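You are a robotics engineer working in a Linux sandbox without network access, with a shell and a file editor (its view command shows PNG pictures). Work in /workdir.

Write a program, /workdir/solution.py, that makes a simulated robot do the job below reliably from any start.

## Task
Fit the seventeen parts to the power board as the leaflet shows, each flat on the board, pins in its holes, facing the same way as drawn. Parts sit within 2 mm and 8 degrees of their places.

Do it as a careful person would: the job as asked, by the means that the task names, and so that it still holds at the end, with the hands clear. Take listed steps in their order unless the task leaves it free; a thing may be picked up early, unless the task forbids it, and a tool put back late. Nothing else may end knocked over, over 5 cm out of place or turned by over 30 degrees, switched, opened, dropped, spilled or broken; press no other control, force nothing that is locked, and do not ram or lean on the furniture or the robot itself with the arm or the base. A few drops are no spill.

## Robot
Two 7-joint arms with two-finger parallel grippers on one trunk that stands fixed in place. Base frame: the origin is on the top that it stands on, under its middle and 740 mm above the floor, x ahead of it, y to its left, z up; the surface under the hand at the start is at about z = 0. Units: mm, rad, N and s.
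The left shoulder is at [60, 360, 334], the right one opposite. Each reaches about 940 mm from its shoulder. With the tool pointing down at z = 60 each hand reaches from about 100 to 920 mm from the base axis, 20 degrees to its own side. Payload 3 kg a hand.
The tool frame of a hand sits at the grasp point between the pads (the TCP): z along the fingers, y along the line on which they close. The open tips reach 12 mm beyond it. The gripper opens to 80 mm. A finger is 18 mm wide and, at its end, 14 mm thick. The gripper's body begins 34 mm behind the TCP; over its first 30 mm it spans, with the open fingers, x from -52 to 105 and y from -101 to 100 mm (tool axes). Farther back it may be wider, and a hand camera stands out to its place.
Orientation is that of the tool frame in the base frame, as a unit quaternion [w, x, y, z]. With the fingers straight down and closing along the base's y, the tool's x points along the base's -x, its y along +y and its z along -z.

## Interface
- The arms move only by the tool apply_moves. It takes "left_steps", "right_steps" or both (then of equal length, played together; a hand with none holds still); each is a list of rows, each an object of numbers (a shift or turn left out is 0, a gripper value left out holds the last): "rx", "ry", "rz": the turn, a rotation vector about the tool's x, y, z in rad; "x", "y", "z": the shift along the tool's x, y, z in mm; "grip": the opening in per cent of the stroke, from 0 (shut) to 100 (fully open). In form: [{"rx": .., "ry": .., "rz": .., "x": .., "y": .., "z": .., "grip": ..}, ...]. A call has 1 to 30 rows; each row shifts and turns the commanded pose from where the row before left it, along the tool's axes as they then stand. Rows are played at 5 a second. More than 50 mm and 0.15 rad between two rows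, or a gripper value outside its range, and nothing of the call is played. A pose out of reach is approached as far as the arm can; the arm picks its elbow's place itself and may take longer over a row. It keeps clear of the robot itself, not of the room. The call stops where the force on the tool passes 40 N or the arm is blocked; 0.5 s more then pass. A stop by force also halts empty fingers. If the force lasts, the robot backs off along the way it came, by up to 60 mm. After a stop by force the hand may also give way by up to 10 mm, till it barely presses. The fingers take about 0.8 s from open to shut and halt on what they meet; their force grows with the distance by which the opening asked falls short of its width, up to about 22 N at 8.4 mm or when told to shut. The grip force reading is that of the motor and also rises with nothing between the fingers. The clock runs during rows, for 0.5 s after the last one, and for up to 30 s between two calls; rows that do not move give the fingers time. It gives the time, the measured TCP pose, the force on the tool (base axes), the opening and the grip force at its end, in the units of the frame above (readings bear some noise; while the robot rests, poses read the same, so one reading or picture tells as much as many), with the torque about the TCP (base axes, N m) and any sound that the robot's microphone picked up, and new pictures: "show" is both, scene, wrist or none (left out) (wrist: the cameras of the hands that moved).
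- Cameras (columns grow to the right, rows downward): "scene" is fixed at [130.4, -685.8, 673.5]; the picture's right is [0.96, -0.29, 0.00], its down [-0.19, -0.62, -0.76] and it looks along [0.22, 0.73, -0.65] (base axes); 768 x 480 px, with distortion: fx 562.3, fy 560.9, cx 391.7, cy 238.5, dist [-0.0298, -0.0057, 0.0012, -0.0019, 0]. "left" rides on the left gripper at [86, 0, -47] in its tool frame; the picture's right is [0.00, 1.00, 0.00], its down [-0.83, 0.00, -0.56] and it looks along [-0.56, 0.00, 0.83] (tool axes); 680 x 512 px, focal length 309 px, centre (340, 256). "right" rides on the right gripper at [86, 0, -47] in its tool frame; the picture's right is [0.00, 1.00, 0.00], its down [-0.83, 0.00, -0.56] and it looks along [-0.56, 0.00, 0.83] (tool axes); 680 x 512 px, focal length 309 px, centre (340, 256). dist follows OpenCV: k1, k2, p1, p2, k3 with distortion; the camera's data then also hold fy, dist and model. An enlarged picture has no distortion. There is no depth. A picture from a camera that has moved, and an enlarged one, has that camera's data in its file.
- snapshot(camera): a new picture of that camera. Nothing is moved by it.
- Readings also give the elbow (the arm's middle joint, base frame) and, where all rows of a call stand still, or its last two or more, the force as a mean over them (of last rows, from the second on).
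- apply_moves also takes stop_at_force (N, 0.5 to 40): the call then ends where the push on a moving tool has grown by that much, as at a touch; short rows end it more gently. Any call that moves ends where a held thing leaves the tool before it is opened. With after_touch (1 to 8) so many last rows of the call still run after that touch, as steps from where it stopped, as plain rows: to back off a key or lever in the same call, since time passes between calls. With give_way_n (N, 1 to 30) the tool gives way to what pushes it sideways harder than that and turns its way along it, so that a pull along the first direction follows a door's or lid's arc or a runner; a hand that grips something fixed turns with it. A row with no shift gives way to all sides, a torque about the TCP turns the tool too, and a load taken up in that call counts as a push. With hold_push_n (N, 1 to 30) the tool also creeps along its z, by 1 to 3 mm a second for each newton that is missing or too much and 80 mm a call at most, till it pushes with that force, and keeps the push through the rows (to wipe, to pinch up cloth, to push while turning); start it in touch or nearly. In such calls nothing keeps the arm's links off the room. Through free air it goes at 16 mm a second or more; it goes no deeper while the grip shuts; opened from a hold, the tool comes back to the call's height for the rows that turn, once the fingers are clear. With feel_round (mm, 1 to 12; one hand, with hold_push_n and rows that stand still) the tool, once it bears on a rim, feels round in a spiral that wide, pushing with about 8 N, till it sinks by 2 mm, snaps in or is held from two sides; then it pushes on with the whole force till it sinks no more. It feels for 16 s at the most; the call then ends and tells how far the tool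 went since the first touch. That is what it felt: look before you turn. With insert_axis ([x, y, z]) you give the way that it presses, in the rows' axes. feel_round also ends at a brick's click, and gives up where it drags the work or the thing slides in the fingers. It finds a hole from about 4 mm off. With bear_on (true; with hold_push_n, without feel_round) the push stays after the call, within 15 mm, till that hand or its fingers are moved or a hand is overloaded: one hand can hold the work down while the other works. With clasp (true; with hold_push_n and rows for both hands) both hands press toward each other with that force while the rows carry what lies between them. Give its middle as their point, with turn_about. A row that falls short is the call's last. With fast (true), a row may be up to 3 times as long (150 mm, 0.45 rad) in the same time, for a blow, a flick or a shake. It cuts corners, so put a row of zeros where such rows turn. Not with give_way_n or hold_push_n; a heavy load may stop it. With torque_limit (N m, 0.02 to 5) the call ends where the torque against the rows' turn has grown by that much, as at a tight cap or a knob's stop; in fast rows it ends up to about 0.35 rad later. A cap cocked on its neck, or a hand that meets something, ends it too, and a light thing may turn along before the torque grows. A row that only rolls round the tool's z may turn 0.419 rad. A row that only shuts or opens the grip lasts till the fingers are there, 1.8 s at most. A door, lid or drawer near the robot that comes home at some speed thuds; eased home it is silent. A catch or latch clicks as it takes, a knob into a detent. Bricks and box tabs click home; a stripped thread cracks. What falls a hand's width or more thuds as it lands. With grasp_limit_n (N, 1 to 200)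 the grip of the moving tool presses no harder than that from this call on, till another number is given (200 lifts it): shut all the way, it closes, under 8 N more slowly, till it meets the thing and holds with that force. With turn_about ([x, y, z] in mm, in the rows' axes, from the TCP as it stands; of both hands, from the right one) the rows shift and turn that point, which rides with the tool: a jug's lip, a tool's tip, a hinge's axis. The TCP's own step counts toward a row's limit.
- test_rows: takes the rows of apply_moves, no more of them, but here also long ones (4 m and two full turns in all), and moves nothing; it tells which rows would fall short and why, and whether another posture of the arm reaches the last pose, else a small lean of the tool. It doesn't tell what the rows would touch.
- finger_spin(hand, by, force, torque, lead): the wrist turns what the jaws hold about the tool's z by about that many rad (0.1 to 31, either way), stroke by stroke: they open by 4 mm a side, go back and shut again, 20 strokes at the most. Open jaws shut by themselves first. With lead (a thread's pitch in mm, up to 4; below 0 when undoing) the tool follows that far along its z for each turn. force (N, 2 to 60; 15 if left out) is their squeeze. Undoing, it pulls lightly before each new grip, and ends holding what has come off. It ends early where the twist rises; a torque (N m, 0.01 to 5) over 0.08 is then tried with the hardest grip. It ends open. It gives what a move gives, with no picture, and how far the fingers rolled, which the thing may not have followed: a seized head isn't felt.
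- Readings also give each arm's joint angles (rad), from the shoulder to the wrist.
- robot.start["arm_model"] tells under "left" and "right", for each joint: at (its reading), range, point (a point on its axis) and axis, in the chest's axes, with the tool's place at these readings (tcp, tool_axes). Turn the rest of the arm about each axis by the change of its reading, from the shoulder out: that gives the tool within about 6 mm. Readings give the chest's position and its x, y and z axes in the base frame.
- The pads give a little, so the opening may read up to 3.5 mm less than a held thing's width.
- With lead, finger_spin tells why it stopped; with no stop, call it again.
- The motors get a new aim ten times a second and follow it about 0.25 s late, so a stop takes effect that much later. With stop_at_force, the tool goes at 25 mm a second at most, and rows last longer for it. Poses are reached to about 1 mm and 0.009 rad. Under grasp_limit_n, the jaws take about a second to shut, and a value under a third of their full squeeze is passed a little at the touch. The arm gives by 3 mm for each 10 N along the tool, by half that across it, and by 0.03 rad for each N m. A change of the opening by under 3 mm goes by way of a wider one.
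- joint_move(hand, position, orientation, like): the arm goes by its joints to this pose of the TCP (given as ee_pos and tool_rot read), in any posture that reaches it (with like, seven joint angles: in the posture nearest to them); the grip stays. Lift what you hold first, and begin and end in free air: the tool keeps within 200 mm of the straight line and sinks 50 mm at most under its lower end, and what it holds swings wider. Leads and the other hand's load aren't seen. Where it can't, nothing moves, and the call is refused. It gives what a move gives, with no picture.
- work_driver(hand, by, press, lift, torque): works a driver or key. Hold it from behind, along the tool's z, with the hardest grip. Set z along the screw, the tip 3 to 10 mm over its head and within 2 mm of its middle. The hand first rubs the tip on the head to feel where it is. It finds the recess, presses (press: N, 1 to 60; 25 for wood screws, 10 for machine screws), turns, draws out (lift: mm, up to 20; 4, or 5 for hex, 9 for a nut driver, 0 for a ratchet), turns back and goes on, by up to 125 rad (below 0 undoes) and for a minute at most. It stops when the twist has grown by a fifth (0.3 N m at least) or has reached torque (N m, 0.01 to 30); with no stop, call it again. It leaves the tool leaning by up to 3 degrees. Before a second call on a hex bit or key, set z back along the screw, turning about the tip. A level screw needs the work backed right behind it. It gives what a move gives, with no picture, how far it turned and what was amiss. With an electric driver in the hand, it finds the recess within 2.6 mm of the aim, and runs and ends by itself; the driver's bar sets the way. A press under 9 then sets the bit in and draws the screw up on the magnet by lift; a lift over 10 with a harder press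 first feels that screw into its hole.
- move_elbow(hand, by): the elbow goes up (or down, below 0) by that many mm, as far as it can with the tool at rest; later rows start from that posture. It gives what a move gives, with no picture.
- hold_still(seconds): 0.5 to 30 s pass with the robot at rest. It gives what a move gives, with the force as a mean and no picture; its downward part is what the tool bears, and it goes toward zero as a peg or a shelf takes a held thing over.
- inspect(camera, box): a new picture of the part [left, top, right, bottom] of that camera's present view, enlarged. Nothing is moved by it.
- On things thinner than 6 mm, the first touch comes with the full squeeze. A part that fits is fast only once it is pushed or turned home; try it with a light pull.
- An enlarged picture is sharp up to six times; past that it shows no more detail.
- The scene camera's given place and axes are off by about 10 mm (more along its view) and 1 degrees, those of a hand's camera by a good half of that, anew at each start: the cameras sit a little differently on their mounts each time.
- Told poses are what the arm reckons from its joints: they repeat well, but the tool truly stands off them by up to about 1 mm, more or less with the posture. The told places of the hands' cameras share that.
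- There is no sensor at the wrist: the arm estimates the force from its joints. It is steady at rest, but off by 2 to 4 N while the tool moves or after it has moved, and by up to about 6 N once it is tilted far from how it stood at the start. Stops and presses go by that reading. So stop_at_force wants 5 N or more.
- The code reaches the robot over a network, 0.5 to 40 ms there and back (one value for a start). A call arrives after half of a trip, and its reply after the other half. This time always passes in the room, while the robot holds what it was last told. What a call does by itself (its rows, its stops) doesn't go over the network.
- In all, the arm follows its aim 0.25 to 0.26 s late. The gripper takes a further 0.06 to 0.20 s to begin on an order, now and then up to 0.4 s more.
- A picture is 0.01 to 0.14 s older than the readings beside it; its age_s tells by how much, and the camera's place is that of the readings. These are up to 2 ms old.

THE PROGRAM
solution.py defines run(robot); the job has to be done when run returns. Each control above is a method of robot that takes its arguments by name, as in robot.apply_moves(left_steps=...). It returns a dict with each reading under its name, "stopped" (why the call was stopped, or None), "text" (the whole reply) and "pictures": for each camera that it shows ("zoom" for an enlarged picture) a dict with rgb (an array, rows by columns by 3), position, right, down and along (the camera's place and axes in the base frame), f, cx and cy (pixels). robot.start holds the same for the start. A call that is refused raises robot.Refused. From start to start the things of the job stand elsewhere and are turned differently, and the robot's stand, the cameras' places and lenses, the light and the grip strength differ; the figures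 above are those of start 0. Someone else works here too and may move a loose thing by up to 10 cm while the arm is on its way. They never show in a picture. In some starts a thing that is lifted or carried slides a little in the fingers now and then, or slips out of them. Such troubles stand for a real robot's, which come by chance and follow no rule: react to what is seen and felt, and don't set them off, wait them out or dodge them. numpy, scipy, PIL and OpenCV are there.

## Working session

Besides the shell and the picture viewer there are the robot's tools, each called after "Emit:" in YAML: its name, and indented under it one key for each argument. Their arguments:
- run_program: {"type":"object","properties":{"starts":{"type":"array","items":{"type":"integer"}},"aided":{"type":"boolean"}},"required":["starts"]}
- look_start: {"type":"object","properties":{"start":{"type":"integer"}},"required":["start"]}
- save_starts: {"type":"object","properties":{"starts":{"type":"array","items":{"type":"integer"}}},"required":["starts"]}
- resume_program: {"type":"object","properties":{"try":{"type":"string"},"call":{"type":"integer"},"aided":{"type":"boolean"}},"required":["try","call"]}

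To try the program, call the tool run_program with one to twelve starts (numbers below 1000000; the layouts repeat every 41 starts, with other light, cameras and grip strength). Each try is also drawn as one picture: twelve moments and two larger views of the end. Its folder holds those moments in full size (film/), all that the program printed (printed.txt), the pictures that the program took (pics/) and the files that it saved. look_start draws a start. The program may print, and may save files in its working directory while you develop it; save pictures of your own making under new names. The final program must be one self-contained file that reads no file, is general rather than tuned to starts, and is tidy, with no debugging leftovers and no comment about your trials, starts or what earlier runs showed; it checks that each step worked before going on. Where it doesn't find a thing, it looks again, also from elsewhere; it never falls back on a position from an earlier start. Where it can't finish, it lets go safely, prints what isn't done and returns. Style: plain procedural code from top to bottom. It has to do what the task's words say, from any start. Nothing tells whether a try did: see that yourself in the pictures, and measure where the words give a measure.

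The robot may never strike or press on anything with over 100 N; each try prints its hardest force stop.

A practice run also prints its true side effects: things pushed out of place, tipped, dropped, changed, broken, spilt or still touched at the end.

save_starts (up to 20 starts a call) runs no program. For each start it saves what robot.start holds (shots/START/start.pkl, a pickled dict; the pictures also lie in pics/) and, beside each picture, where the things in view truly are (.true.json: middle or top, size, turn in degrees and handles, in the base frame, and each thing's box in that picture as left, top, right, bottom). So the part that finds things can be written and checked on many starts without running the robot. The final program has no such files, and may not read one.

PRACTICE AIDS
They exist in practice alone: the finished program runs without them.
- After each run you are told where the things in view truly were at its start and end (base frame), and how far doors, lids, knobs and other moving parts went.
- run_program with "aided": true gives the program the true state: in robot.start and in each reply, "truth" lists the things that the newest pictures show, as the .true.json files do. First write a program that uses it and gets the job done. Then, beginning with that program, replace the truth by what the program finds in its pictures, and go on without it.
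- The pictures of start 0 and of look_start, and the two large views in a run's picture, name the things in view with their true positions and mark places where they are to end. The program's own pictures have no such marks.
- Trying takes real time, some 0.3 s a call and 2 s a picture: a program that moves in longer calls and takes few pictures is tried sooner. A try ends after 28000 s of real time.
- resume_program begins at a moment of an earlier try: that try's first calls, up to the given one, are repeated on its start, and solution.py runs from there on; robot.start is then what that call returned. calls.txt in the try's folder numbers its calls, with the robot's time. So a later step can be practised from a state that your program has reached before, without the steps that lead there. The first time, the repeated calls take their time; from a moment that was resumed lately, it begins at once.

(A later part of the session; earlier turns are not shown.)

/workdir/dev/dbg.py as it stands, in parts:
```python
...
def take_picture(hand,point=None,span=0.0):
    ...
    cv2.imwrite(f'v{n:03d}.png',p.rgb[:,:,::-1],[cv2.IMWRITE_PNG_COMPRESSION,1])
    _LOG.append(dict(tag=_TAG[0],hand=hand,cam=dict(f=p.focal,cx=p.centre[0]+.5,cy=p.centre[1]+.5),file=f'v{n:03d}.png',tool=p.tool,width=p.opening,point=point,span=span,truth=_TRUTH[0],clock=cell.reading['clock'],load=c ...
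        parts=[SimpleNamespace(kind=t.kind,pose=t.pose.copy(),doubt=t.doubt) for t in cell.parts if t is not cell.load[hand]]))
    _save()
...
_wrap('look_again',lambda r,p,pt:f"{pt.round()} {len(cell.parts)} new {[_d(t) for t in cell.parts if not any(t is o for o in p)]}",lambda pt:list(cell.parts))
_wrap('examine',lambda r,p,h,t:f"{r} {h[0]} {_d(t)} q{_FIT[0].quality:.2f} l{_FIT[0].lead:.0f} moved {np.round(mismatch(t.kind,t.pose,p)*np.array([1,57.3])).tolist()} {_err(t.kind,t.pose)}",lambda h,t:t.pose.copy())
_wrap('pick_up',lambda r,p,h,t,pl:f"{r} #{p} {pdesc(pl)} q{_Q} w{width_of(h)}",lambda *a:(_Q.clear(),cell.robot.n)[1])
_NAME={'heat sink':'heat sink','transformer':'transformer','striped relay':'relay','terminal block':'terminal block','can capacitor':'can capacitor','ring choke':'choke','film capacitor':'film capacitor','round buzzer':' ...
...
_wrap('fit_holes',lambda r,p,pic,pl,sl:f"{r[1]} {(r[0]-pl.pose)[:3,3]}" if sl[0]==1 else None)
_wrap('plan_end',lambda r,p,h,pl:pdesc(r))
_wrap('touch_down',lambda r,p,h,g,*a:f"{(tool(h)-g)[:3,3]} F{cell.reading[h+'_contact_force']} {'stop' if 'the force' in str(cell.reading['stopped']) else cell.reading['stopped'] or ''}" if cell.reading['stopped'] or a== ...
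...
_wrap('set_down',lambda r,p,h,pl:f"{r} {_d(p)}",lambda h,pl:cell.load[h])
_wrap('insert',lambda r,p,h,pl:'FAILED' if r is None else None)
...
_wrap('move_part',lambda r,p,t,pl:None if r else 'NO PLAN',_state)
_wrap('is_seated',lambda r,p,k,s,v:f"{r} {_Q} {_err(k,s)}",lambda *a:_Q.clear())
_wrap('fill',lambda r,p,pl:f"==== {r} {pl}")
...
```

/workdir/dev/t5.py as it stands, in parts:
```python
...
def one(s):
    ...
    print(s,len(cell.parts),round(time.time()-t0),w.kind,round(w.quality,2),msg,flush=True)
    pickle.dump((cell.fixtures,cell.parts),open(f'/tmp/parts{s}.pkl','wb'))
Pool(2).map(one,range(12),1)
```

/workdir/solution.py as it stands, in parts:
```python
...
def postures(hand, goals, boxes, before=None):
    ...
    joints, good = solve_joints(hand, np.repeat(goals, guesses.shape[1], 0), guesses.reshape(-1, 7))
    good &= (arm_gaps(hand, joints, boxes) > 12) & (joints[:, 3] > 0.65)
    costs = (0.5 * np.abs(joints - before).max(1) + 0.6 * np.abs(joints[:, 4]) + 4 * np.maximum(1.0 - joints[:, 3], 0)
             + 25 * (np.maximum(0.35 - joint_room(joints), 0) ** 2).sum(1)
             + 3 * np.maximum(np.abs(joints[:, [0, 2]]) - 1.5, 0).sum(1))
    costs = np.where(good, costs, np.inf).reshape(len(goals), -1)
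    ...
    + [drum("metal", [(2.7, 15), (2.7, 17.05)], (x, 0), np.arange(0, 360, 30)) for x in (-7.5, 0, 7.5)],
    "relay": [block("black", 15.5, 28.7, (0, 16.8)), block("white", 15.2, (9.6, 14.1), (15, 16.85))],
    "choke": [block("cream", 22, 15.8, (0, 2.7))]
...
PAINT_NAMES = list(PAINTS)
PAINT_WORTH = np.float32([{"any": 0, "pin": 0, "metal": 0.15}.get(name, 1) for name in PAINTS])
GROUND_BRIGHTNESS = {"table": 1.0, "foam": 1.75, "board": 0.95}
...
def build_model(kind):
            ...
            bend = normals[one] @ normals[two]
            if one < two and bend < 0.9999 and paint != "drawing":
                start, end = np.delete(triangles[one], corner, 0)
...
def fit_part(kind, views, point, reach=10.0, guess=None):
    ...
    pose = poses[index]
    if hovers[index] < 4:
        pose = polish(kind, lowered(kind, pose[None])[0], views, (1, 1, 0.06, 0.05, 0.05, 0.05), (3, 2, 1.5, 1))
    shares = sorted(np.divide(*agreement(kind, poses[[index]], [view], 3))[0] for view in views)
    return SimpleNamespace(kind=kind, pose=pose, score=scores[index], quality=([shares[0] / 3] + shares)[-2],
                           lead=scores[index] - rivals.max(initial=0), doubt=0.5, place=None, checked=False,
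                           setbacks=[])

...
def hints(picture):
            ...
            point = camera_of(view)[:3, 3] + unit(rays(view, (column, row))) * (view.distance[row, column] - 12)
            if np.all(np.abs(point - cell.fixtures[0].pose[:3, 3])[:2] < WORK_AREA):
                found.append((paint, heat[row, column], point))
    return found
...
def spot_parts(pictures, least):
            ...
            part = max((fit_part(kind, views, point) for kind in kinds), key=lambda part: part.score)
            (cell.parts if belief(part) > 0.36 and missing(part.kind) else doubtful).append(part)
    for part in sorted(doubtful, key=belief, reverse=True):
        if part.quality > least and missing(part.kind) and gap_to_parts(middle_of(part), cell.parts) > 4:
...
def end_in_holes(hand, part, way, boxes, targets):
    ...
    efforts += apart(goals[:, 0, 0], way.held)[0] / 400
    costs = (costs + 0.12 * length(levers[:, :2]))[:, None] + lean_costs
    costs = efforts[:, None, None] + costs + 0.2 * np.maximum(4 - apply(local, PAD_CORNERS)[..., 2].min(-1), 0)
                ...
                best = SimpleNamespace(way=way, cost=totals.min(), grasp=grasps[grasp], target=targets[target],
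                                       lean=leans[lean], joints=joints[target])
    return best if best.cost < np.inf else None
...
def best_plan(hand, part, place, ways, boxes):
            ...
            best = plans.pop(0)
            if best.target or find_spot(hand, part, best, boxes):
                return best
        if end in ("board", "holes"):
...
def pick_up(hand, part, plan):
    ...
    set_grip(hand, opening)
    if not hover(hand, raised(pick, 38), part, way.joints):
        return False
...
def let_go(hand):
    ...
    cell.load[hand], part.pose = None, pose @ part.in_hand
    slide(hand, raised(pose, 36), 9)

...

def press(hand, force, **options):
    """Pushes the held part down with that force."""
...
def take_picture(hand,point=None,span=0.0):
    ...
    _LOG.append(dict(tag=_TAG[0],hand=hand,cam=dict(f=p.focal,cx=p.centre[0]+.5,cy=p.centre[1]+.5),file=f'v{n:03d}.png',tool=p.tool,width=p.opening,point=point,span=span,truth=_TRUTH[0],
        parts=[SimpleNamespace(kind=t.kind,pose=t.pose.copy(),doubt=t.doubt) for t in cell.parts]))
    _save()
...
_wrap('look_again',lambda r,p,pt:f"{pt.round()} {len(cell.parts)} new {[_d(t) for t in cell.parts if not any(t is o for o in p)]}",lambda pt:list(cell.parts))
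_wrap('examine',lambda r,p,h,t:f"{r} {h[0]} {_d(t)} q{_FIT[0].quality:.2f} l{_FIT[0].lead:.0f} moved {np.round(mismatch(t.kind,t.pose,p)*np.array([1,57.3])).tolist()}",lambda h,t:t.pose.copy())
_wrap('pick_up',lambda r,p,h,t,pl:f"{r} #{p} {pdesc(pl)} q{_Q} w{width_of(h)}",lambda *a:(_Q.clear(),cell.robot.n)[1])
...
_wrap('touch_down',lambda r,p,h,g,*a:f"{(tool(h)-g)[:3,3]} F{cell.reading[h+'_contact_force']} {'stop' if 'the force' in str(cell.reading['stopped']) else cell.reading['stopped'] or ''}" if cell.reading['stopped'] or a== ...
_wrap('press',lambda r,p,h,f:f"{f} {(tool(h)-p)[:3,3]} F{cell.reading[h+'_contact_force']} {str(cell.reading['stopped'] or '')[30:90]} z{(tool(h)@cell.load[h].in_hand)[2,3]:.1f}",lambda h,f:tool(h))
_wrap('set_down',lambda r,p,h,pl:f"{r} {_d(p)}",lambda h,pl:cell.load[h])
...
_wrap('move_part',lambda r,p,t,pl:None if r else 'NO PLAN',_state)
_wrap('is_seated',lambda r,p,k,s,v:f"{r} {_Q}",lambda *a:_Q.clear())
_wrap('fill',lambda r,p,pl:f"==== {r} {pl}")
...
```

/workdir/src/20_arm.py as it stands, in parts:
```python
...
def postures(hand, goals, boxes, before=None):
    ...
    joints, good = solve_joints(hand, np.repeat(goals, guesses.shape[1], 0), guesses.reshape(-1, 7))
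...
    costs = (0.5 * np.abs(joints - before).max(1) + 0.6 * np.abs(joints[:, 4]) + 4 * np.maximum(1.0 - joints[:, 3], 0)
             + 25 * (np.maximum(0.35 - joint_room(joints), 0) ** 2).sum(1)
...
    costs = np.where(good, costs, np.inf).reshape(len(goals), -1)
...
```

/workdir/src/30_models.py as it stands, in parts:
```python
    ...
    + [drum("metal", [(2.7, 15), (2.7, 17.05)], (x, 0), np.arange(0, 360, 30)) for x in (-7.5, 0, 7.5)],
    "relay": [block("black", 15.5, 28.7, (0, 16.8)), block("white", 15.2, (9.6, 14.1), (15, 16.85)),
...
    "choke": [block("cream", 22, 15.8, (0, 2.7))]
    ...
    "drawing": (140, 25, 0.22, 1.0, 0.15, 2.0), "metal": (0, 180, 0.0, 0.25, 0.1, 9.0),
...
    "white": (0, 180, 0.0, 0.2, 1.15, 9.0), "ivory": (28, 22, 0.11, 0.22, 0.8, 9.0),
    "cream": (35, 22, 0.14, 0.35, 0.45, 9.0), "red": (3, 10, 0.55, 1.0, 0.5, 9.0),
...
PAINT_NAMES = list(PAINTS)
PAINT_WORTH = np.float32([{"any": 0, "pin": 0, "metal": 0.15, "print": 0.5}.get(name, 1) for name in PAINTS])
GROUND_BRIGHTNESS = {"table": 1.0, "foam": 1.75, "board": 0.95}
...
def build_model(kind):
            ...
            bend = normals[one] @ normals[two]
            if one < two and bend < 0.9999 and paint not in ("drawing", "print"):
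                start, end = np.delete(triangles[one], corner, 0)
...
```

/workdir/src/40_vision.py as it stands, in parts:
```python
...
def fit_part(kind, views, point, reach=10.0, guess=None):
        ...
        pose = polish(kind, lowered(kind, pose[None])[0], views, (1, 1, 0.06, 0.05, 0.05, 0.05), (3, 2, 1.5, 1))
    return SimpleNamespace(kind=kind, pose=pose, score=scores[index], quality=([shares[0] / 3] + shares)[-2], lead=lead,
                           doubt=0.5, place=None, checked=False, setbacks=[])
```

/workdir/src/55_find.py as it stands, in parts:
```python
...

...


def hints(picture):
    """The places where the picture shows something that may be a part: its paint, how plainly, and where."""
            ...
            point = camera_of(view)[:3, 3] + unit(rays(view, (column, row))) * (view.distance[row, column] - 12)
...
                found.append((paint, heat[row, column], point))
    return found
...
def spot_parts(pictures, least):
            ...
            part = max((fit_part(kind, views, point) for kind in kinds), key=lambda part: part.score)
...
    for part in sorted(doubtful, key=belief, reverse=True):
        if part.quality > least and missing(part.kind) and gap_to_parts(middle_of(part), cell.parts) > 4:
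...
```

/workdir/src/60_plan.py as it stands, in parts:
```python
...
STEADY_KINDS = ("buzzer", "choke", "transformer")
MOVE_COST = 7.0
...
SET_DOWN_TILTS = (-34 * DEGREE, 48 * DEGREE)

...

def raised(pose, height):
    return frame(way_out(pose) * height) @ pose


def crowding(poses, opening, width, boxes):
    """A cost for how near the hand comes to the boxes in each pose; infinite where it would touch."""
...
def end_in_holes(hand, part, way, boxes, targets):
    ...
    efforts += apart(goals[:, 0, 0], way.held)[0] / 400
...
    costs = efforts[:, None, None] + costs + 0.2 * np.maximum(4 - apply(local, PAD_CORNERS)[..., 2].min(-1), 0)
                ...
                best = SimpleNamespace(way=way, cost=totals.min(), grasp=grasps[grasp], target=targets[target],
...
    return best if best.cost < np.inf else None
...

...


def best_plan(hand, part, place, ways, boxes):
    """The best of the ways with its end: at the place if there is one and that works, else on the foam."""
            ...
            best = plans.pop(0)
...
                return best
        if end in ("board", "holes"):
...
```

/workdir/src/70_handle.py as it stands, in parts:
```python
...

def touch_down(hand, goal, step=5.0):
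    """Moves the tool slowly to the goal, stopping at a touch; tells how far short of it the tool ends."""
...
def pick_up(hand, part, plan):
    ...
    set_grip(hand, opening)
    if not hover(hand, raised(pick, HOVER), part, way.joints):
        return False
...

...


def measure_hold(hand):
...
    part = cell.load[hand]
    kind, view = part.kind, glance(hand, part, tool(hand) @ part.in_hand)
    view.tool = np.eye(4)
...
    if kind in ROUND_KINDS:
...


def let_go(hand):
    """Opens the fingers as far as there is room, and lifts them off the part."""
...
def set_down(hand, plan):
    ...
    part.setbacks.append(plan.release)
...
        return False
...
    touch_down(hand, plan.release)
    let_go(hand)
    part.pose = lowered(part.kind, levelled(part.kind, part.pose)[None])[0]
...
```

```bash
cd /workdir; python3 - <<'E'
exec(open('/workdir/dev/ed.py').read())
# relay print
sub(MOD,'''block("white", 15.2, (9.6, 14.1), (15, 16.85))],''','''block("white", 15.2, (9.6, 14.1), (15, 16.85)),
              block("print", 13, (-11, 7), (15, 16.85))],''')
sub(MOD,'''paint != "drawing":''','''paint not in ("drawing", "print"):''')
sub(MOD,'''    "black": (0, 180, 0.0, 0.3, 0.0, 0.85),
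''','''    "black": (0, 180, 0.0, 0.3, 0.0, 0.85), "print": (0, 180, 0.0, 0.25, 0.0, 9.0),
''')
sub(MOD,'''"metal": 0.15}''','''"metal": 0.15, "print": 0.5}''')
# arm clearance
sub(ARM,'''    good &= (arm_gaps(hand, joints, boxes) > 12) & (joints[:, 3] > 0.65)
''','''    gaps = arm_gaps(hand, joints, boxes)
    good &= (gaps > 15) & (joints[:, 3] > 0.65)
''')
sub(ARM,'''             + 3 * np.maximum(np.abs(joints[:, [0, 2]]) - 1.5, 0).sum(1))''','''             + 3 * np.maximum(np.abs(joints[:, [0, 2]]) - 1.5, 0).sum(1) + 0.1 * np.maximum(32 - gaps, 0))''')
# work area
sub(FIND,'''            if np.all(np.abs(point - cell.fixtures[0].pose[:3, 3])[:2] < WORK_AREA):
''','''            if in_work_area(point):
''')
sub(FIND,'''def hints(''','''def in_work_area(point):
    behind, aside, _ = apply(inverse(cell.fixtures[3].pose), point)
    return np.all(np.abs(point - cell.fixtures[0].pose[:3, 3])[:2] < WORK_AREA) and (behind < 2 or abs(aside) > 218)


def hints(''')
sub(FIND,'''            (cell.parts if belief(part) > 0.36 and missing(part.kind) else doubtful).append(part)
''','''            if in_work_area(middle_of(part)):
                (cell.parts if belief(part) > 0.4 and missing(part.kind) else doubtful).append(part)
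''')
# plans
sub(PLAN,'''                                       lean=leans[lean], joints=joints[target])''','''                                       lean=leans[lean], release=goals[target, grasp, lean], joints=joints[target])''')
sub(PLAN,'''            if best.target or find_spot(hand, part, best, boxes):
''','''            if (best.target or find_spot(hand, part, best, boxes)) and in_reach(hand, best, boxes):
''')
sub(PLAN,'''def best_plan(''','''def in_reach(hand, plan, boxes):
    """Whether the arm can come down from above to the plan's end, and to its grasp if that is still to be taken."""
    stops = [(plan.release, plan.joints)] + [(plan.way.held @ plan.grasp, plan.way.joints)] * (not cell.load[hand])
    return all(postures(hand, np.array([pose, raised(pose, HOVER)]), boxes, joints)[1].max() < 20 for pose, joints in stops)


def best_plan(''')
sub(PLAN,'''def crowding(''','''def raised(pose, height):
    return frame(way_out(pose) * height) @ pose


def crowding(''')
sub(PLAN,'''MOVE_COST = 7.0
''','''MOVE_COST = 7.0
HOVER = 36.0
''')
sub(PLAN,'''    costs = (costs + 0.12 * length(levers[:, :2]))[:, None] + lean_costs''','''    costs = (2 * costs + 0.12 * length(levers[:, :2]))[:, None] + lean_costs''')
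cut(HAND,'def raised','def touch_down','')
sub(HAND,'raised(pick, 38)','raised(pick, HOVER)')
sub(HAND,'raised(plan.release, 22)','raised(plan.release, HOVER)')
sub(HAND,'''    touch_down(hand, plan.release)
''','''    slide(hand, raised(plan.release, 22), 8)
    touch_down(hand, plan.release)
''')
cut(HAND,'def measure_hold','def let_go','''def held_pose(kind, before, view):
    """A part's pose in the fingers as the view shows it, and whether it has slid or turned there."""
    shifts = grid(np.arange(-8, 8.1, 0.5), [0], np.arange(-8, 8.1, 0.5), [0], [0], [0])
    slid = nudged(kind, before, shifts)
    slid = slid[(np.divide(*agreement(kind, slid, [view], 2)) - 0.02 * length(shifts)).argmax()]
    turns = grid(range(-8, 9, 2), [0], range(-8, 9, 2), [0], np.radians(range(-30, 31, 6)), [0])
    turned = search(kind, nudged(kind, before, turns), [view], np.array([1.5, 0.5, 1.5, 0, 0.1, 0]), False)[0]
    poses = [polish(kind, pose, [view], (shift, 0.2, shift, 0.002, turn, 0.002))
             for pose, shift, turn in ((before, 0.25, 0.008), (slid, 0.4, 0.008), (turned, 2.0, 0.1))]
    index = np.argmax([quality_of(kind, pose, [view]) - doubt for pose, doubt in zip(poses, (0, 0.04, 0.19))])
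    return poses[index], index > 0


def measure_hold(hand):
    """Finds from a picture how the part sits in the fingers."""
    part = cell.load[hand]
    kind, view = part.kind, glance(hand, part, tool(hand) @ part.in_hand)
    view.tool = np.eye(4)
    part.in_hand, moved = held_pose(kind, part.in_hand, view)
    part.views = [view] + part.views * (not moved)
    if kind in ROUND_KINDS:
        rolls = np.radians(np.arange(-90, 90, 3) if kind == "buzzer" else np.arange(-12, 13, 2))
        part.in_hand = best_of(kind, part.in_hand @ spin(2, rolls), part.views)


''')
sub(HAND,'raised(pose, 36)','raised(pose, HOVER)')
cut(HAND,'def press(','def is_seated','''def feel_for_holes(hand):
    """Rubs the held part's pins round on what they stand on till they sink in."""
    cell.reading = cell.robot.apply_moves(**{hand + "_steps": [{"z": 0.0}] * 4}, hold_push_n=8, feel_round=3,
                                          insert_axis=(-tool(hand)[2, :3]).tolist())
    cell.aim[hand] = tool(hand)


def pins_are_in(hand, seat, depth):
    """Whether the tips of the held part's pins are at the seat's holes and at least that deep."""
    part = cell.load[hand]
    tips = cell.models[part.kind].tips
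    found = apply(inverse(seat) @ tool(hand) @ part.in_hand, tips)
    return width_of(hand) > 4 and found[:, 2].max() < -depth and length((found - tips).mean(0)[:2]) < 4


def insert(hand, plan):
    """Lines the held part up over its holes and lowers its pins into them; gives the seat if they went in."""
    def goal_for(seat):
        return seat @ leaned(part.kind, inverse(part.in_hand), plan.lean)

    part, plate, seat = cell.load[hand], plan.target.plate, plan.target.seat
    part.setbacks.append(plan.release)
    if not hover(hand, raised(plan.release, HOVER), part, plan.joints):
        return None
    seat = fit_holes(take_picture(hand), plate, (1, 1, 1, 1e-4, 1e-4, 1e-4))[0] @ inverse(plate.pose) @ seat
    for twist in np.radians((0, 0, 10, -10, 20, -20) if part.kind == "buzzer" else (0, 0)):
        if not still_holds(hand):
            break
        measure_hold(hand)
        goal = goal_for(seat @ spin(2, twist))
        if box_gaps(goal[None], hand_boxes(width_of(hand) + 3), obstacles(part)).min() < -0.5:
            break
        depth = -apply(inverse(seat) @ goal @ part.in_hand, cell.models[part.kind].tips)[:, 2].max() / 2
        if touch_down(hand, frame((0, 0, 7)) @ goal) < 4:
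            lag = np.clip((goal - tool(hand))[:2, 3], -1, 1)
            touch_down(hand, frame((*lag, -1.2)) @ goal, 1)
            if not pins_are_in(hand, seat, depth):
                feel_for_holes(hand)
            if pins_are_in(hand, seat, depth):
                # The tool also gets this low where the part has given way in the fingers.
                measure_hold(hand)
                if pins_are_in(hand, seat, depth / 2):
                    return seat
        slide(hand, frame((0, 0, 24)) @ tool(hand), 6)
    return None


def press_home(hand, plan, seat):
    """Presses a part whose pins are in its holes flat on the board; one that leans is first let sink upright."""
    part = cell.load[hand]
    if plan.lean:
        set_grip(hand, width_of(hand) + 4.5)
        slide(hand, frame((*(seat @ inverse(part.in_hand) - tool(hand))[:2, 3], 0)) @ tool(hand))
        part.in_hand = inverse(tool(hand)) @ seat
        set_grip(hand, 0)
    slide(hand, frame((0, 0, -3.5)) @ tool(hand), 1, stop_at_force=16)
    slide(hand, tool(hand))


''')
sub(RUN,'''    for _ in range(12):
''','''    surveys = 0
    for _ in range(12):
''')
sub(RUN,'''        if not own:
            survey()
''','''        if not own:
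            surveys += 1
            if surveys > 2:
                break
            survey()
''')
sub(DBG,"truth=_TRUTH[0],","truth=_TRUTH[0],clock=cell.reading['clock'],load=cell.load[hand] and (cell.load[hand].kind,cell.load[hand].in_hand.copy()),fixtures=[t.pose.copy() for t in cell.fixtures],")
sub(DBG,"for t in cell.parts]))","for t in cell.parts if t is not cell.load[hand]]))")
cut(DBG,"_wrap('measure_hold'","_wrap('fit_holes'",'''_NAME={'heat sink':'heat sink','transformer':'transformer','striped relay':'relay','terminal block':'terminal block','can capacitor':'can capacitor','ring choke':'choke','film capacitor':'film capacitor','round buzzer':'buzzer','wide white socket':'white socket','small red socket':'red socket'}
def _err(kind,pose):
    c=apply(pose,[0,0,(SIZES[kind][2]-4.5)/2]);T=[t for t in _TRUTH[0] if _NAME.get(t['name'])==kind and 'centre' in t]
    if not T: return ''
    t=min(T,key=lambda t:length(c-t['centre']));per=360 if kind in POLAR_KINDS else 180
    return f"ERR{(c-t['centre']).round(1).tolist()}t{np.degrees(np.arccos(np.clip(pose[2,2],-1,1)))-t.get('tilt',0):.0f}y{(np.degrees(np.arctan2(pose[1,0],pose[0,0]))-t.get('yaw',0)+per/2)%per-per/2:.0f}"
_wrap('measure_hold',lambda r,p,h:f"{_Q} {_delta(cell.load[h].kind,cell.load[h].in_hand,p)} {_err(cell.load[h].kind,tool(h)@cell.load[h].in_hand)}",lambda h:(_Q.clear(),cell.load[h].in_hand.copy())[1])
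''')
cut(DBG,"_wrap('press'","_wrap('set_down'",'''_wrap('feel_for_holes',lambda r,p,h:f"{(tool(h)-p)[:3,3]} F{cell.reading[h+'_contact_force']} {str(cell.reading['stopped'] or '')[30:70]}",lambda h:tool(h))
_wrap('press_home',lambda r,p,h,pl,s:f"{(tool(h)-p)[:3,3]} F{cell.reading[h+'_contact_force']} w{width_of(h)}",lambda h,*a:tool(h))
''')
sub(DBG,'''f"{r} {_Q}",lambda *a:_Q.clear())''','''f"{r} {_Q} {_err(k,s)}",lambda *a:_Q.clear())''')
sub(DBG,'''*np.array([1,57.3])).tolist()}"''','''*np.array([1,57.3])).tolist()} {_err(t.kind,t.pose)}"''')
E
python3 dev/t3.py 2 relay buzz| cut -c1-150; python3 dev/t5.py | cut -c1-200; python3 dev/t6.py bad
```

```text
buzzer          12/12 dt 0.30 d [ 0.07 -0.11  0.2 ] [0.56 0.45 0.2 ] tilt/yaw [1.56 0.  ] q [0.47 0.74] lead [12. 24. 27.]
relay           36/36 dt 0.35 d [ 0.06  0.02 -0.25] [0.62 0.59 0.19] tilt/yaw [1.51 0.41] q [0.16 0.63] lead [14. 75. 92.]
0 17 25 terminal block 0.39 [('wide white socket', [-0.0, 1.0, -0.0], 13, 0, 0.68, 46)]
1 17 29 relay 0.26 []
2 17 22 relay 0.31 []
3 17 18 transformer 0.37 []
5 17 14 transformer 0.48 []
4 17 32 heat sink 0.25 [('heat sink', [-1.0, 3.0, 1.0], 1, -1, 0.25, 4), ('striped relay', [-1.0, 3.0, 0.0], 1, 1, 0.61, 99), ('terminal block', [-1.0, 3.0, 1.0], -1, 0, 0.69, 34)]
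7 17 14 terminal block 0.28 []
6 17 41 choke 0.18 []
8 17 12 transformer 0.42 []
9 17 20 terminal block 0.31 [('terminal block', [-1.0, -1.0, 0.0], 4, -178, 0.31, 1)]
10 17 22 relay 0.2 [('MISS', 'striped relay', [375.0, 181.0, 8.0])]
11 17 16 transformer 0.36 [('terminal block', [-0.0, -2.0, 0.0], 9, 1, 0.54, 19)]
0 red sock [ 210. -168.    5.] t89 ['l lay2 c20.2 w14/19 t-11,-0>-11', 'r lay2 c20.6 w14/19 t22,0>23'] 0.8s
0 terminal [203. 419.   6.] t91 ['r None', 'l None'] 0.6s
0 terminal [234. 239.   7.] t90 ['r lay2 c18.9 w23/23 t-30,-1>-30', 'l None'] 2.1s
0 terminal [360. 227.   7.] t94 ['r None', 'l None'] 2.0s
0 relay    [220. 308.  10.] t99 ['r lay2 c24.8 w29/33 t34,0>34', 'l None'] 1.1s
0 film cap [223.  75.   6.] t89 ['r lay2 c16.6 w26/26 t-10,1>-11', 'l lay2 c16.6 w26/26 t18,-1>19'] 1.0s
0 film cap [217. -91.   6.] t91 ['l lay2 c18.2 w25/25 t-3,-1>-4', 'r lay2 c19.9 w25/25 t29,1>30'] 1.3s
0 can capa [174. -68.  11.] t89 ['l lay2 c15.6 w22/22 t18,-0>19', 'r lay2 c15.2 w22/22 t22,-0>22'] 1.7s
0 heat sin [476. 347.   7.] t90 ['l lay2 c18.3 w35/49 t-11,-0>-11', 'r lay2 c22.8 w35/44 t45,0>45'] 0.8s
1 red sock [155. -68.   5.] t91 ['l lay2 c16.1 w14/14 t21,2>23', 'r lay2 c16.6 w14/14 t14,2>15'] 0.4s
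1 terminal [149. 191.   7.] t87 ['r lay2 c20.6 w23/23 t-21,-1>-19', 'l lay2 c19.2 w23/23 t33,1>30'] 0.7s
1 terminal [161. 467.   7.] t89 ['r None', 'l lay2 c22.5 w22/22 t37,1>38'] 0.7s
1 relay    [186. 227.   8.] t91 ['r lay2 c20.8 w29/29 t-19,-0>-19', 'l None'] 1.1s
1 film cap [121.  -8.   6.] t90 ['l lay2 c23.4 w26/30 t22,-0>22', 'r lay2 c19.7 w25/25 t-4,0>-4'] 0.9s
1 can capa [ 147. -251.   11.] t90 ['l lay2 c26.2 w37/37 t45,-0>-34', 'r lay2 c22.2 w37/40 t45,0>45'] 1.8s
1 heat sin [147.  65.   7.] t90 ['r lay2 c20.9 w35/44 t-0,0>0', 'l lay2 c18.0 w35/44 t-0,0>0'] 1.3s
2 terminal [196. 438.   6.] t89 ['r None', 'l lay2 c17.9 w23/23 t38,1>38'] 0.3s
2 terminal [222. 141.   6.] t91 ['r lay2 c18.1 w23/28 t-0,-0>0', 'l lay2 c19.1 w23/28 t22,-0>22'] 1.2s
2 terminal [240. 288.   9.] t108 ['r lay2 c19.8 w23/23 t-22,-0>-4', 'l None'] 1.1s
2 relay    [313. 279.   8.] t90 ['r lay2 c16.2 w29/29 t-15,1>-15', 'l lay2 c15.9 w29/29 t15,1>15'] 0.8s
2 film cap [412. 105.   6.] t90 ['l lay2 c18.1 w25/25 t4,0>4', 'r lay2 c18.1 w25/25 t0,-0>0'] 1.4s
2 can capa [ 213. -191.   11.] t92 ['l lay2 c17.7 w22/22 t-21,-0>-23', 'r lay2 c16.3 w22/22 t40,0>41'] 1.0s
2 heat sin [194. 238.   7.] t90 ['r lay2 c24.1 w42/42 t-15,-0>-15', 'l None'] 1.2s
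2 heat sin [435. 355.   7.] t90 ['l lay2 c16.5 w35/35 t-4,0>-4', 'r lay2 c18.2 w42/42 t19,-0>19'] 0.8s
3 red sock [ 190. -318.    5.] t91 ['l lay2 c33.0 w17/22 t-23,-0>-23', 'r None'] 1.1s
3 terminal [208.  -4.   7.] t91 ['l lay2 c16.6 w23/23 t6,-0>8', 'r lay2 c16.7 w23/23 t5,0>4'] 0.8s
3 terminal [177.  73.   7.] t93 ['r lay2 c15.3 w23/23 t12,0>15', 'l lay2 c16.0 w23/23 t27,0>30'] 0.5s
3 terminal [435.  44.   7.] t90 ['l lay2 c16.3 w23/23 t-8,1>-8', 'r lay2 c15.5 w23/23 t4,-1>4'] 0.6s
3 film cap [ 214. -303.    6.] t89 ['l lay2 c22.0 w26/26 t35,-1>34', 'r lay2 c19.0 w26/26 t38,-1>38'] 0.5s
3 can capa [ 278. -201.   11.] t90 ['l lay2 c15.2 w22/22 t0,-0>0', 'r lay2 c16.6 w22/22 t26,0>26'] 1.3s
4 terminal [359. 187.   7.] t89 ['r lay2 c16.6 w23/23 t-4,0>-4', 'l lay2 c16.9 w23/23 t-4,0>-4'] 0.7s
4 terminal [127.  83.   7.] t92 ['r lay2 c17.0 w23/23 t28,1>30', 'l lay2 c16.2 w23/23 t10,-1>7'] 0.4s
4 film cap [323. -70.   6.] t89 ['l lay2 c15.3 w26/26 t1,-0>0', 'r lay2 c15.0 w26/26 t6,0>7'] 0.6s
4 can capa [ 104. -173.   12.] t94 ['l lay2 c21.1 w22/22 t-22,-0>-26', 'r lay2 c23.3 w22/34 t45,0>45'] 1.6s
4 can capa [ 337. -269.   11.] t89 ['l lay2 c15.2 w22/22 t1,0>0', 'r lay2 c15.6 w22/22 t22,-0>22'] 0.9s
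4 heat sin [ 99. 135.   7.] t91 ['r lay2 c22.6 w35/43 t11,0>11', 'l lay2 c21.8 w42/55 t34,0>34'] 1.4s
5 terminal [444. 185.   7.] t90 ['l lay2 c15.0 w23/23 t0,0>0', 'r lay2 c15.0 w23/23 t0,0>0'] 0.5s
5 terminal [424. 269.   7.] t89 ['l lay2 c15.1 w23/23 t14,1>15', 'r lay2 c16.3 w23/23 t1,-1>0'] 0.5s
5 film cap [420. -89.   6.] t91 ['r lay2 c14.9 w26/26 t5,-0>4', 'l lay2 c15.2 w26/26 t3,0>4'] 0.6s
5 film cap [185.  33.   6.] t88 ['r lay2 c16.0 w26/26 t10,0>8', 'l lay2 c16.0 w26/26 t10,0>8'] 1.0s
5 heat sin [221. 307.  16.] t90 ['r lay2 c24.2 w42/42 t49,0>-8', 'l lay2 c19.7 w42/42 t41,0>-15'] 0.6s
6 terminal [376. 179.   7.] t97 ['r lay2 c18.6 w22/22 t-10,7>-11', 'l lay2 c18.4 w22/22 t6,-7>8'] 1.3s
6 terminal [207. 324.   6.] t90 ['r lay2 c27.6 w22/22 t35,-0>34', 'l None'] 1.1s
6 relay    [214. 256.   8.] t89 ['r lay2 c21.4 w29/29 t38,-1>38', 'l lay2 c19.1 w29/29 t42,-1>41'] 0.8s
6 choke    [ 364. -171.    7.] t94 ['l lay2 c15.3 w23/23 t-11,-1>-8', 'r lay2 c15.3 w23/23 t4,1>0'] 0.8s
6 can capa [ 438. -296.   11.] t91 ['r lay2 c15.9 w22/22 t8,-0>7', 'l lay2 c15.3 w22/22 t1,-0>0'] 0.8s
6 can capa [ 443. -159.   11.] t91 ['r lay2 c15.6 w22/22 t1,-0>0', 'l lay2 c15.6 w22/22 t1,-0>0'] 0.6s
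6 heat sin [192. 387.   8.] t87 ['r lay3 c37.2 w35/44 t45,0>-34', 'l lay2 c17.7 w35/35 t44,-3>41'] 0.5s
7 terminal [197. 149.   6.] t90 ['r lay2 c16.0 w23/23 t-19,-0>-19', 'l lay2 c16.7 w23/23 t-19,-0>-19'] 0.7s
7 terminal [173.  84.   7.] t89 ['r lay2 c18.4 w23/26 t-11,-0>-11', 'l lay2 c18.1 w23/23 t4,0>4'] 0.9s
7 film cap [ 408. -210.    6.] t90 ['r lay2 c15.0 w26/26 t3,-0>4', 'l lay2 c15.0 w26/26 t-0,-0>0'] 0.6s
7 can capa [ 286. -363.   11.] t90 ['l lay2 c18.1 w22/29 t-34,2>-34', 'r lay2 c15.5 w22/22 t38,0>38'] 0.7s
7 can capa [ 162. -188.   11.] t90 ['l lay2 c19.1 w22/22 t52,0>48', 'r lay2 c15.7 w22/22 t45,0>45'] 0.5s
7 heat sin [438. 102.   7.] t91 ['l lay2 c15.1 w35/35 t1,1>0', 'r lay2 c15.1 w35/35 t1,1>0'] 0.4s
8 red sock [ 361. -348.    5.] t90 ['r lay2 c19.0 w17/17 t25,-0>26', 'l lay2 c18.3 w17/17 t-3,0>-4'] 0.9s
8 terminal [430.  47.   7.] t89 ['l lay2 c16.6 w23/23 t-8,1>-7', 'r lay2 c16.7 w23/23 t8,-1>8'] 0.7s
8 terminal [413. 297.   7.] t88 ['l lay2 c15.5 w23/23 t13,-1>11', 'r lay2 c15.4 w23/23 t2,-1>0'] 1.1s
8 relay    [257. 185.   8.] t89 ['r lay2 c15.7 w29/29 t-12,-0>-11', 'l lay2 c15.8 w29/29 t-1,-0>0'] 0.9s
8 film cap [ 224. -165.    7.] t89 ['l lay2 c15.9 w26/26 t-21,-1>-22', 'r lay2 c17.0 w26/26 t25,1>26'] 1.4s
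8 heat sin [434. 153.   7.] t90 ['l lay2 c14.8 w35/35 t11,0>11', 'r lay2 c15.0 w35/35 t0,-0>0'] 0.5s
9 terminal [187.   1.   7.] t91 ['r lay2 c15.4 w23/23 t-12,2>-11', 'l lay2 c15.6 w23/23 t12,-2>11'] 1.0s
9 terminal [185. 276.   7.] t94 ['r lay2 c23.5 w23/27 t23,0>23', 'l lay2 c21.9 w22/22 t44,-4>38'] 0.8s
9 film cap [ 216. -308.    6.] t93 ['l lay2 c27.3 w25/25 t31,-3>34', 'r None'] 1.0s
9 can capa [426.  17.  12.] t93 ['l lay2 c15.2 w22/22 t-1,-0>-4', 'r lay2 c15.2 w22/22 t-1,-0>-4'] 0.7s
9 can capa [ 212. -249.   11.] t89 ['l lay2 c19.4 w22/22 t-23,-0>-23', 'r None'] 2.8s
10 terminal [222.  12.   7.] t89 ['r lay2 c18.7 w22/22 t-1,-1>0', 'l lay2 c18.8 w22/22 t8,1>8'] 1.3s
10 terminal [417. 245.   6.] t89 ['l lay2 c15.0 w23/23 t3,-0>4', 'r lay2 c15.0 w23/23 t1,0>0'] 0.7s
10 terminal [195.  99.   7.] t90 ['r lay2 c15.2 w23/23 t4,0>4', 'l lay2 c16.4 w23/23 t18,-0>19'] 0.7s
10 relay    [221. 189.   8.] t91 ['r lay2 c18.6 w29/29 t14,0>15', 'l lay2 c18.5 w29/29 t22,0>23'] 1.1s
10 relay    [ 342. -315.   11.] t72 ['r lay2 c20.7 w21/21 t10,18>11', 'l lay2 c20.0 w21/21 t1,-18>0'] 1.3s
10 film cap [ 149. -160.    6.] t91 ['l lay2 c18.4 w26/26 t44,1>45', 'r lay2 c16.8 w26/26 t44,1>45'] 0.3s
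10 can capa [426.  16.  11.] t89 ['l lay2 c15.1 w22/22 t2,-0>4', 'r lay2 c15.1 w22/22 t-1,-0>0'] 0.9s
11 red sock [ 228. -667.    6.] t90 ['r lay2 c20.6 w17/20 t11,-0>11', 'l None'] 1.0s
11 terminal [231.  -5.   7.] t99 ['l lay2 c15.1 w23/23 t-1,0>8', 'r lay2 c15.1 w23/23 t-2,-0>-11'] 1.3s
11 terminal [ 409. -369.    7.] t92 ['r lay2 c15.4 w23/23 t13,1>15', 'l lay2 c17.0 w23/27 t23,-0>22'] 0.8s
11 terminal [ 341. -224.    7.] t91 ['l lay2 c15.1 w23/23 t1,0>0', 'r lay2 c15.8 w23/23 t25,-0>26'] 0.9s
11 transfor [ 194. -336.   17.] t90 ['l None', 'r None'] 1.0s
11 can capa [ 204. -521.   11.] t90 ['r lay2 c18.8 w22/22 t26,0>26', 'l None'] 0.7s
11 can capa [ 165. -422.   11.] t89 ['l None', 'r None'] 0.5s
11 heat sin [ 209. -234.    7.] t91 ['l lay2 c23.3 w42/42 t-17,-1>-15', 'r lay2 c20.0 w35/35 t52,2>48'] 1.0s
204 124 0.5395524116123424
```

```bash
cd /workdir; cat > /tmp/a.py <<'E'
exec(open('/workdir/dev/lib.py').read())
P=loadrun(RUNS[10]);cell.fixtures,cell.parts=pickle.load(open('/tmp/parts10.pkl','rb'));map_ground()
for f in cell.parts:
    if f.kind in('relay','buzzer') or length(middle_of(f)-(375,181,8))<60: print(desc(f))
T=[p for p in P if p.tag=='tile'];ims=[]
w=min([f for f in cell.parts if f.kind=='relay'],key=lambda f:f.quality)
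for c in (np.array([375,181,8.]),middle_of(w)):
    V=views_of(c,T,cell.fixtures);f=fit_part('relay',V,c);print(desc(f))
    ims+=[overlay(p,[f],c,size=280,reach=45,bright=1.3) for p in T if p.file in [v.file for v in V]]
for s,c in((0,(203,419,6)),(11,(194,-336,17)),(11,(165,-422,11))):
    P=loadrun(RUNS[s]);T=[p for p in P if p.tag=='tile'];c=np.array(c,float);V=views_of(c,T,cell.fixtures)
    ims+=[overlay(p,[],c,size=280,reach=110,bright=1.3) for p in T if p.file in [v.file for v in V[:2]]]
mont(ims,'/tmp/m.png',6)
E
python3 /tmp/a.py
```

```text
buzzer   [ 430.3 -342.4    8.1] yaw -20.4 tilt 1.1 s 112 q 0.84 lead 23
relay    [313.4 409.2  10.6] yaw 113.4 tilt 1.3 s 159 q 0.60 lead 83
relay    [223.6 189.4   7.9] yaw -146.6 tilt 90.9 s 75 q 0.33 lead 6
relay    [ 343.7 -315.1    9.9] yaw -6.0 tilt 72.5 s 25 q 0.20 lead 2
relay    [375.5 180.6   7.9] yaw 36.3 tilt 89.3 s 64 q 0.14 lead 12
relay    [ 345.3 -316.3   13.5] yaw 29.0 tilt 75.3 s 7 q 0.10 lead 2
```

View /tmp/m.png

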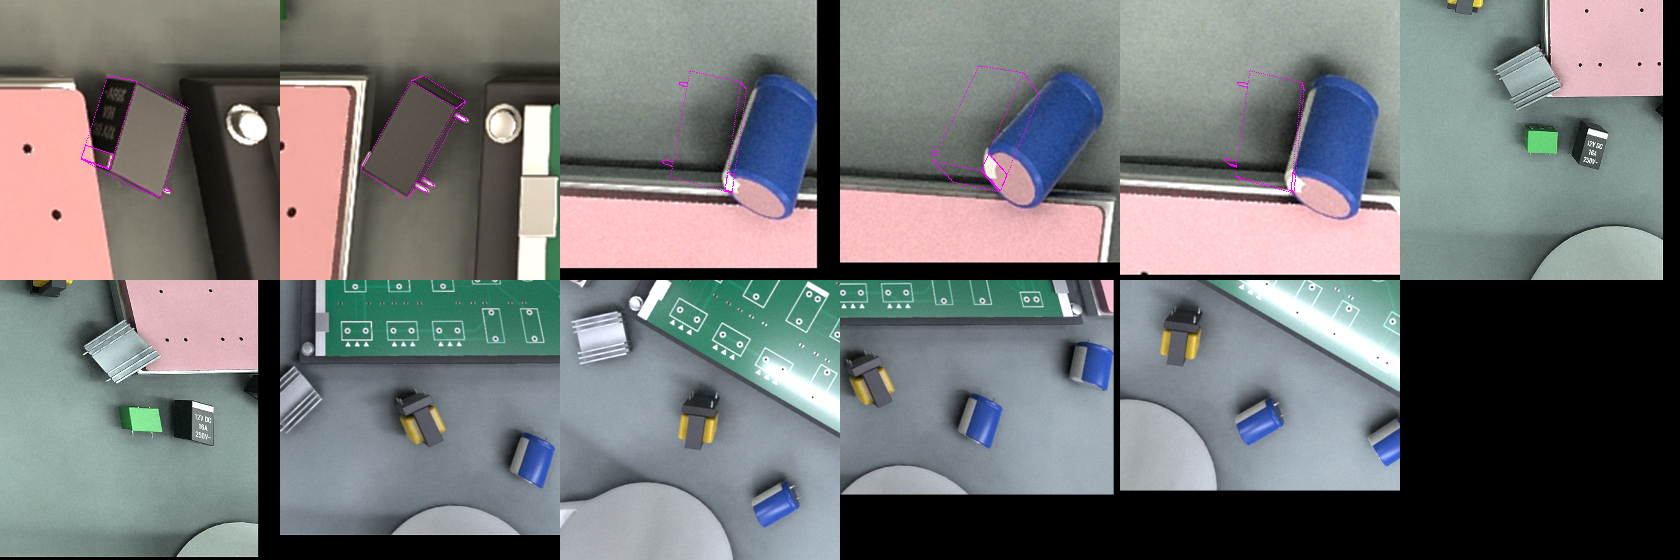

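```bash
cd /workdir; python3 - <<'E'
exec(open('/workdir/dev/ed.py').read())
sub(VIS,'''quality=([shares[0] / 3] + shares)[-2], lead=lead,
                           doubt''','''quality=quality, lead=lead, doubt''')
sub(VIS,'''    if hovers[index] < 4:
''','''    quality = np.mean(shares + shares[1:2]) if len(views) > 2 else np.mean(shares + shares[:1]) * (len(views) / 2) ** 2
    if hovers[index] < 4:
''')
sub(VIS,"doubt=0.5, place=None, checked","doubt=0.5, place=None,\n                           checked")
E
cat > /tmp/a.py <<'E'
exec(open('/workdir/dev/lib.py').read())
for s,c,h in((0,(203,419,6),'left'),(11,(194,-336,17),'right'),(11,(165,-422,11),'right')):
    loadrun(RUNS[s]);cell.fixtures,cell.parts=pickle.load(open(f'/tmp/parts{s}.pkl','rb'));map_ground();fake()
    t=near(c);B=obstacles(t);W=ways_to_hold(t);W=[w for w in W if len(holds_of(t,w,B)[0])];print(desc(t),len(W))
    G=np.array([w.held@w.holds[0][w.holds[1].argmin()] for w in W])
    g=first_guesses(h,G,PARKED);j,ok=solve_joints(h,np.repeat(G,4,0),g.reshape(-1,7));gap=arm_gaps(h,j,B)
    print(' ik',ok.sum(),np.sort(gap[ok])[-5:])
    rng=np.random.default_rng(0);N=40
    j,ok=solve_joints(h,np.repeat(G,N,0),rng.uniform(JOINT_LOW,JOINT_HIGH,(len(G)*N,7)),50);gap=arm_gaps(h,j,B)
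    sc=np.where(ok,np.minimum(gap,30)+100*np.minimum(joint_room(j).min(1),.3)-10*np.maximum(np.abs(j[:,[0,2]])-1.5,0).sum(1),-999)
    for i in np.argsort(-sc)[:5]: print('  ',j[i],round(gap[i]),G[i//N][:3,2],G[i//N][:3,0],round(W[i//N].width),[round(r.cost) for r in rests_for(t.kind,W[i//N].grasp)])
E
python3 /tmp/a.py; tail -n 40 solution.py | cut -c1-200
```

```text
terminal [201.1 418.8   6.5] yaw 85.3 tilt 90.8 s 168 q 0.67 lead 42 13
 ik 0 []
   [-0.46  0.43  0.35  2.77  2.45 -0.21 -2.41] 37 [-0.19 -0.03 -0.98] [-0.97 -0.16  0.2 ] 23 [14]
   [-0.05  0.44 -0.48  2.77 -2.45 -0.21 -1.03] 35 [-0.19 -0.03 -0.98] [ 0.97  0.16 -0.2 ] 23 [14]
   [-0.46  0.43  0.34  2.77  2.45 -0.21  0.73] 35 [-0.19 -0.03 -0.98] [ 0.97  0.16 -0.2 ] 23 [14]
   [-0.46  0.43  0.34  2.77  2.45 -0.21  0.73] 35 [-0.19 -0.03 -0.98] [ 0.97  0.16 -0.2 ] 23 [14]
   [-0.46  0.43  0.34  2.77  2.45 -0.21  0.73] 35 [-0.19 -0.03 -0.98] [ 0.97  0.16 -0.2 ] 23 [14]
transfor [ 196.3 -335.5   17.5] yaw -108.1 tilt 90.3 s 148 q 0.36 lead 24 38
 ik 31 [16.43 30.04 38.96 46.87 56.2 ]
   [-0.02  0.5   0.45  2.77  2.47 -0.31  0.7 ] 35 [-0.29 -0.11 -0.95] [ 0.88  0.36 -0.32] 25 [14, 23]
   [ 0.66  0.52 -0.59  2.77 -2.47 -0.31 -0.97] 35 [-0.29 -0.11 -0.95] [ 0.88  0.36 -0.32] 25 [14, 23]
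   [-0.29  0.51 -0.06  2.73 -2.62 -0.31 -3.33] 39 [-0.3   0.24 -0.92] [-0.72  0.58  0.38] 36 [14, 17]
   [-0.83  0.62  0.79  2.75  2.47 -0.33 -1.85] 39 [-0.3   0.24 -0.92] [-0.72  0.58  0.38] 36 [14, 17]
   [-0.83  0.62  0.79  2.75  2.47 -0.33 -1.85] 39 [-0.3   0.24 -0.92] [-0.72  0.58  0.38] 36 [14, 17]
can capa [ 166.8 -423.4   11.2] yaw 79.5 tilt 89.1 s 195 q 0.53 lead 0 20
 ik 18 [59.02 60.32 62.01 62.05 68.75]
   [-0.5   0.52 -0.38  2.78 -2.48 -0.34 -0.51] 31 [-0.23  0.31 -0.92] [ 0.46 -0.8  -0.38] 22 [14, 23]
   [-1.21  0.58  0.66  2.78  2.48 -0.34  1.14] 31 [-0.23  0.31 -0.92] [ 0.46 -0.8  -0.38] 22 [14, 23]
   [-0.36  0.51  0.29  2.79  2.48 -0.32  0.63] 28 [-0.38 -0.03 -0.92] [ 0.92 -0.04 -0.38] 22 [14, 23]
   [-0.36  0.51  0.29  2.79  2.48 -0.32  0.63] 28 [-0.38 -0.03 -0.92] [ 0.92 -0.04 -0.38] 22 [14, 23]
   [ 0.3   0.59 -0.72  2.79 -2.48 -0.32 -1.04] 28 [-0.38 -0.03 -0.92] [ 0.92 -0.04 -0.38] 22 [14, 23]
_wrap('press',lambda r,p,h,f:f"{f} {(tool(h)-p)[:3,3]} F{cell.reading[h+'_contact_force']} {str(cell.reading['stopped'] or '')[30:90]} z{(tool(h)@cell.load[h].in_hand)[2,3]:.1f}",lambda h,f:tool(h))
_wrap('set_down',lambda r,p,h,pl:f"{r} {_d(p)}",lambda h,pl:cell.load[h])
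_wrap('insert',lambda r,p,h,pl:'FAILED' if r is None else None)
_wrap('low_way',lambda r,p,h,e:'NONE' if r is None else None)
def _state(part,place):
    d={k:v for k,v in vars(cell).items() if k not in('robot','models','ground','reading')}
    for t in cell.parts: t.views=[]
    pickle.dump((d,cell.reading|{'pictures':{}}),open(f'state{cell.robot.n}.pkl','wb'));dbg('-- move',cell.robot.n,_d(part))
_wrap('move_part',lambda r,p,t,pl:None if r else 'NO PLAN',_state)
_wrap('is_seated',lambda r,p,k,s,v:f"{r} {_Q}",lambda *a:_Q.clear())
_wrap('fill',lambda r,p,pl:f"==== {r} {pl}")
_wrap('find_way',lambda r,p,h,e:None if r is not None else f"NONE {h} {np.round(joints_of(h),2).tolist()} {np.round(e,2).tolist()} {tool(h)[:3,3]} {links(h,e)[6,:3,3]}")
_run=run
def run(robot):
    try: _run(_Spy(robot))
    except _Stop: print('limit')
    print(round(cell.reading['clock']),round(time.process_time()),len(_LOG))
def _run(robot):
    vars(cell).update(robot=robot, reading=robot.start, wall=610, fixtures=[], parts=[], barred={h:[] for h in HANDS}, load=dict.fromkeys(HANDS))
    cell.aim={h:tool(h) for h in HANDS};s=int(os.getcwd().split('start')[-1]);rng=np.random.default_rng(s)
    cell.unknown=[box((150,700),(-1200,1200),(0,290))]
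    for h in HANDS: draw_back(h)
    for h in HANDS: park(h)
    c=pickle.load(open(f'/workdir/runs/012_start{s%41}/cell.pkl','rb'));cell.fixtures=c['fixtures'];cell.unknown=c['unknown']+[box((0,700),(-900,900),(0,50))]
    h=HANDS[(s//41)%2];out=[]
    while cell.reading['clock']<170:
        a=rng.uniform(-1.2,1.2);r=rng.uniform(130,300)
        g=frame((60+r*np.cos(a),360*SIDE[h]+r*np.sin(a),rng.uniform(85,120)),(0,0,rng.uniform(0,6.3)))@FINGERS_DOWN@spin(1,rng.uniform(-.5,.9))
        q,ok=solve_joints(h,g[None],first_guesses(h,g[None],PARKED)[0,rng.choice([1,2,2,3,3])]);q=q[0]
        B=[b for b in obstacles() if b[2]<100]
        if not ok[0] or q[3]<2.8 or arm_gaps(h,q[None],B)[0]<12 or box_gaps(g[None],hand_boxes(80),B).min()<12: continue
        fu=furniture
        globals()['furniture']=lambda:[b for b in fu() if b[2]<100]
        way=find_way(h,q);globals()['furniture']=fu
        if not way: continue
        for p in way:
            T=links(h,p)[6];x,y,z,w=Rotation.from_matrix(T[:3,:3]).as_quat().tolist();q0=joints_of(h)
            try: cell.reading=robot.r.joint_move(hand=h,position=T[:3,3].tolist(),orientation=[w,x,y,z],like=p.tolist());out.append((h,q0,p,joints_of(h),cell.reading['stopped']))
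            except robot.Refused as e: out.append((h,q0,p,None,str(e)));break
    pickle.dump(out,open('probe.pkl','wb'));print(len(out))
```

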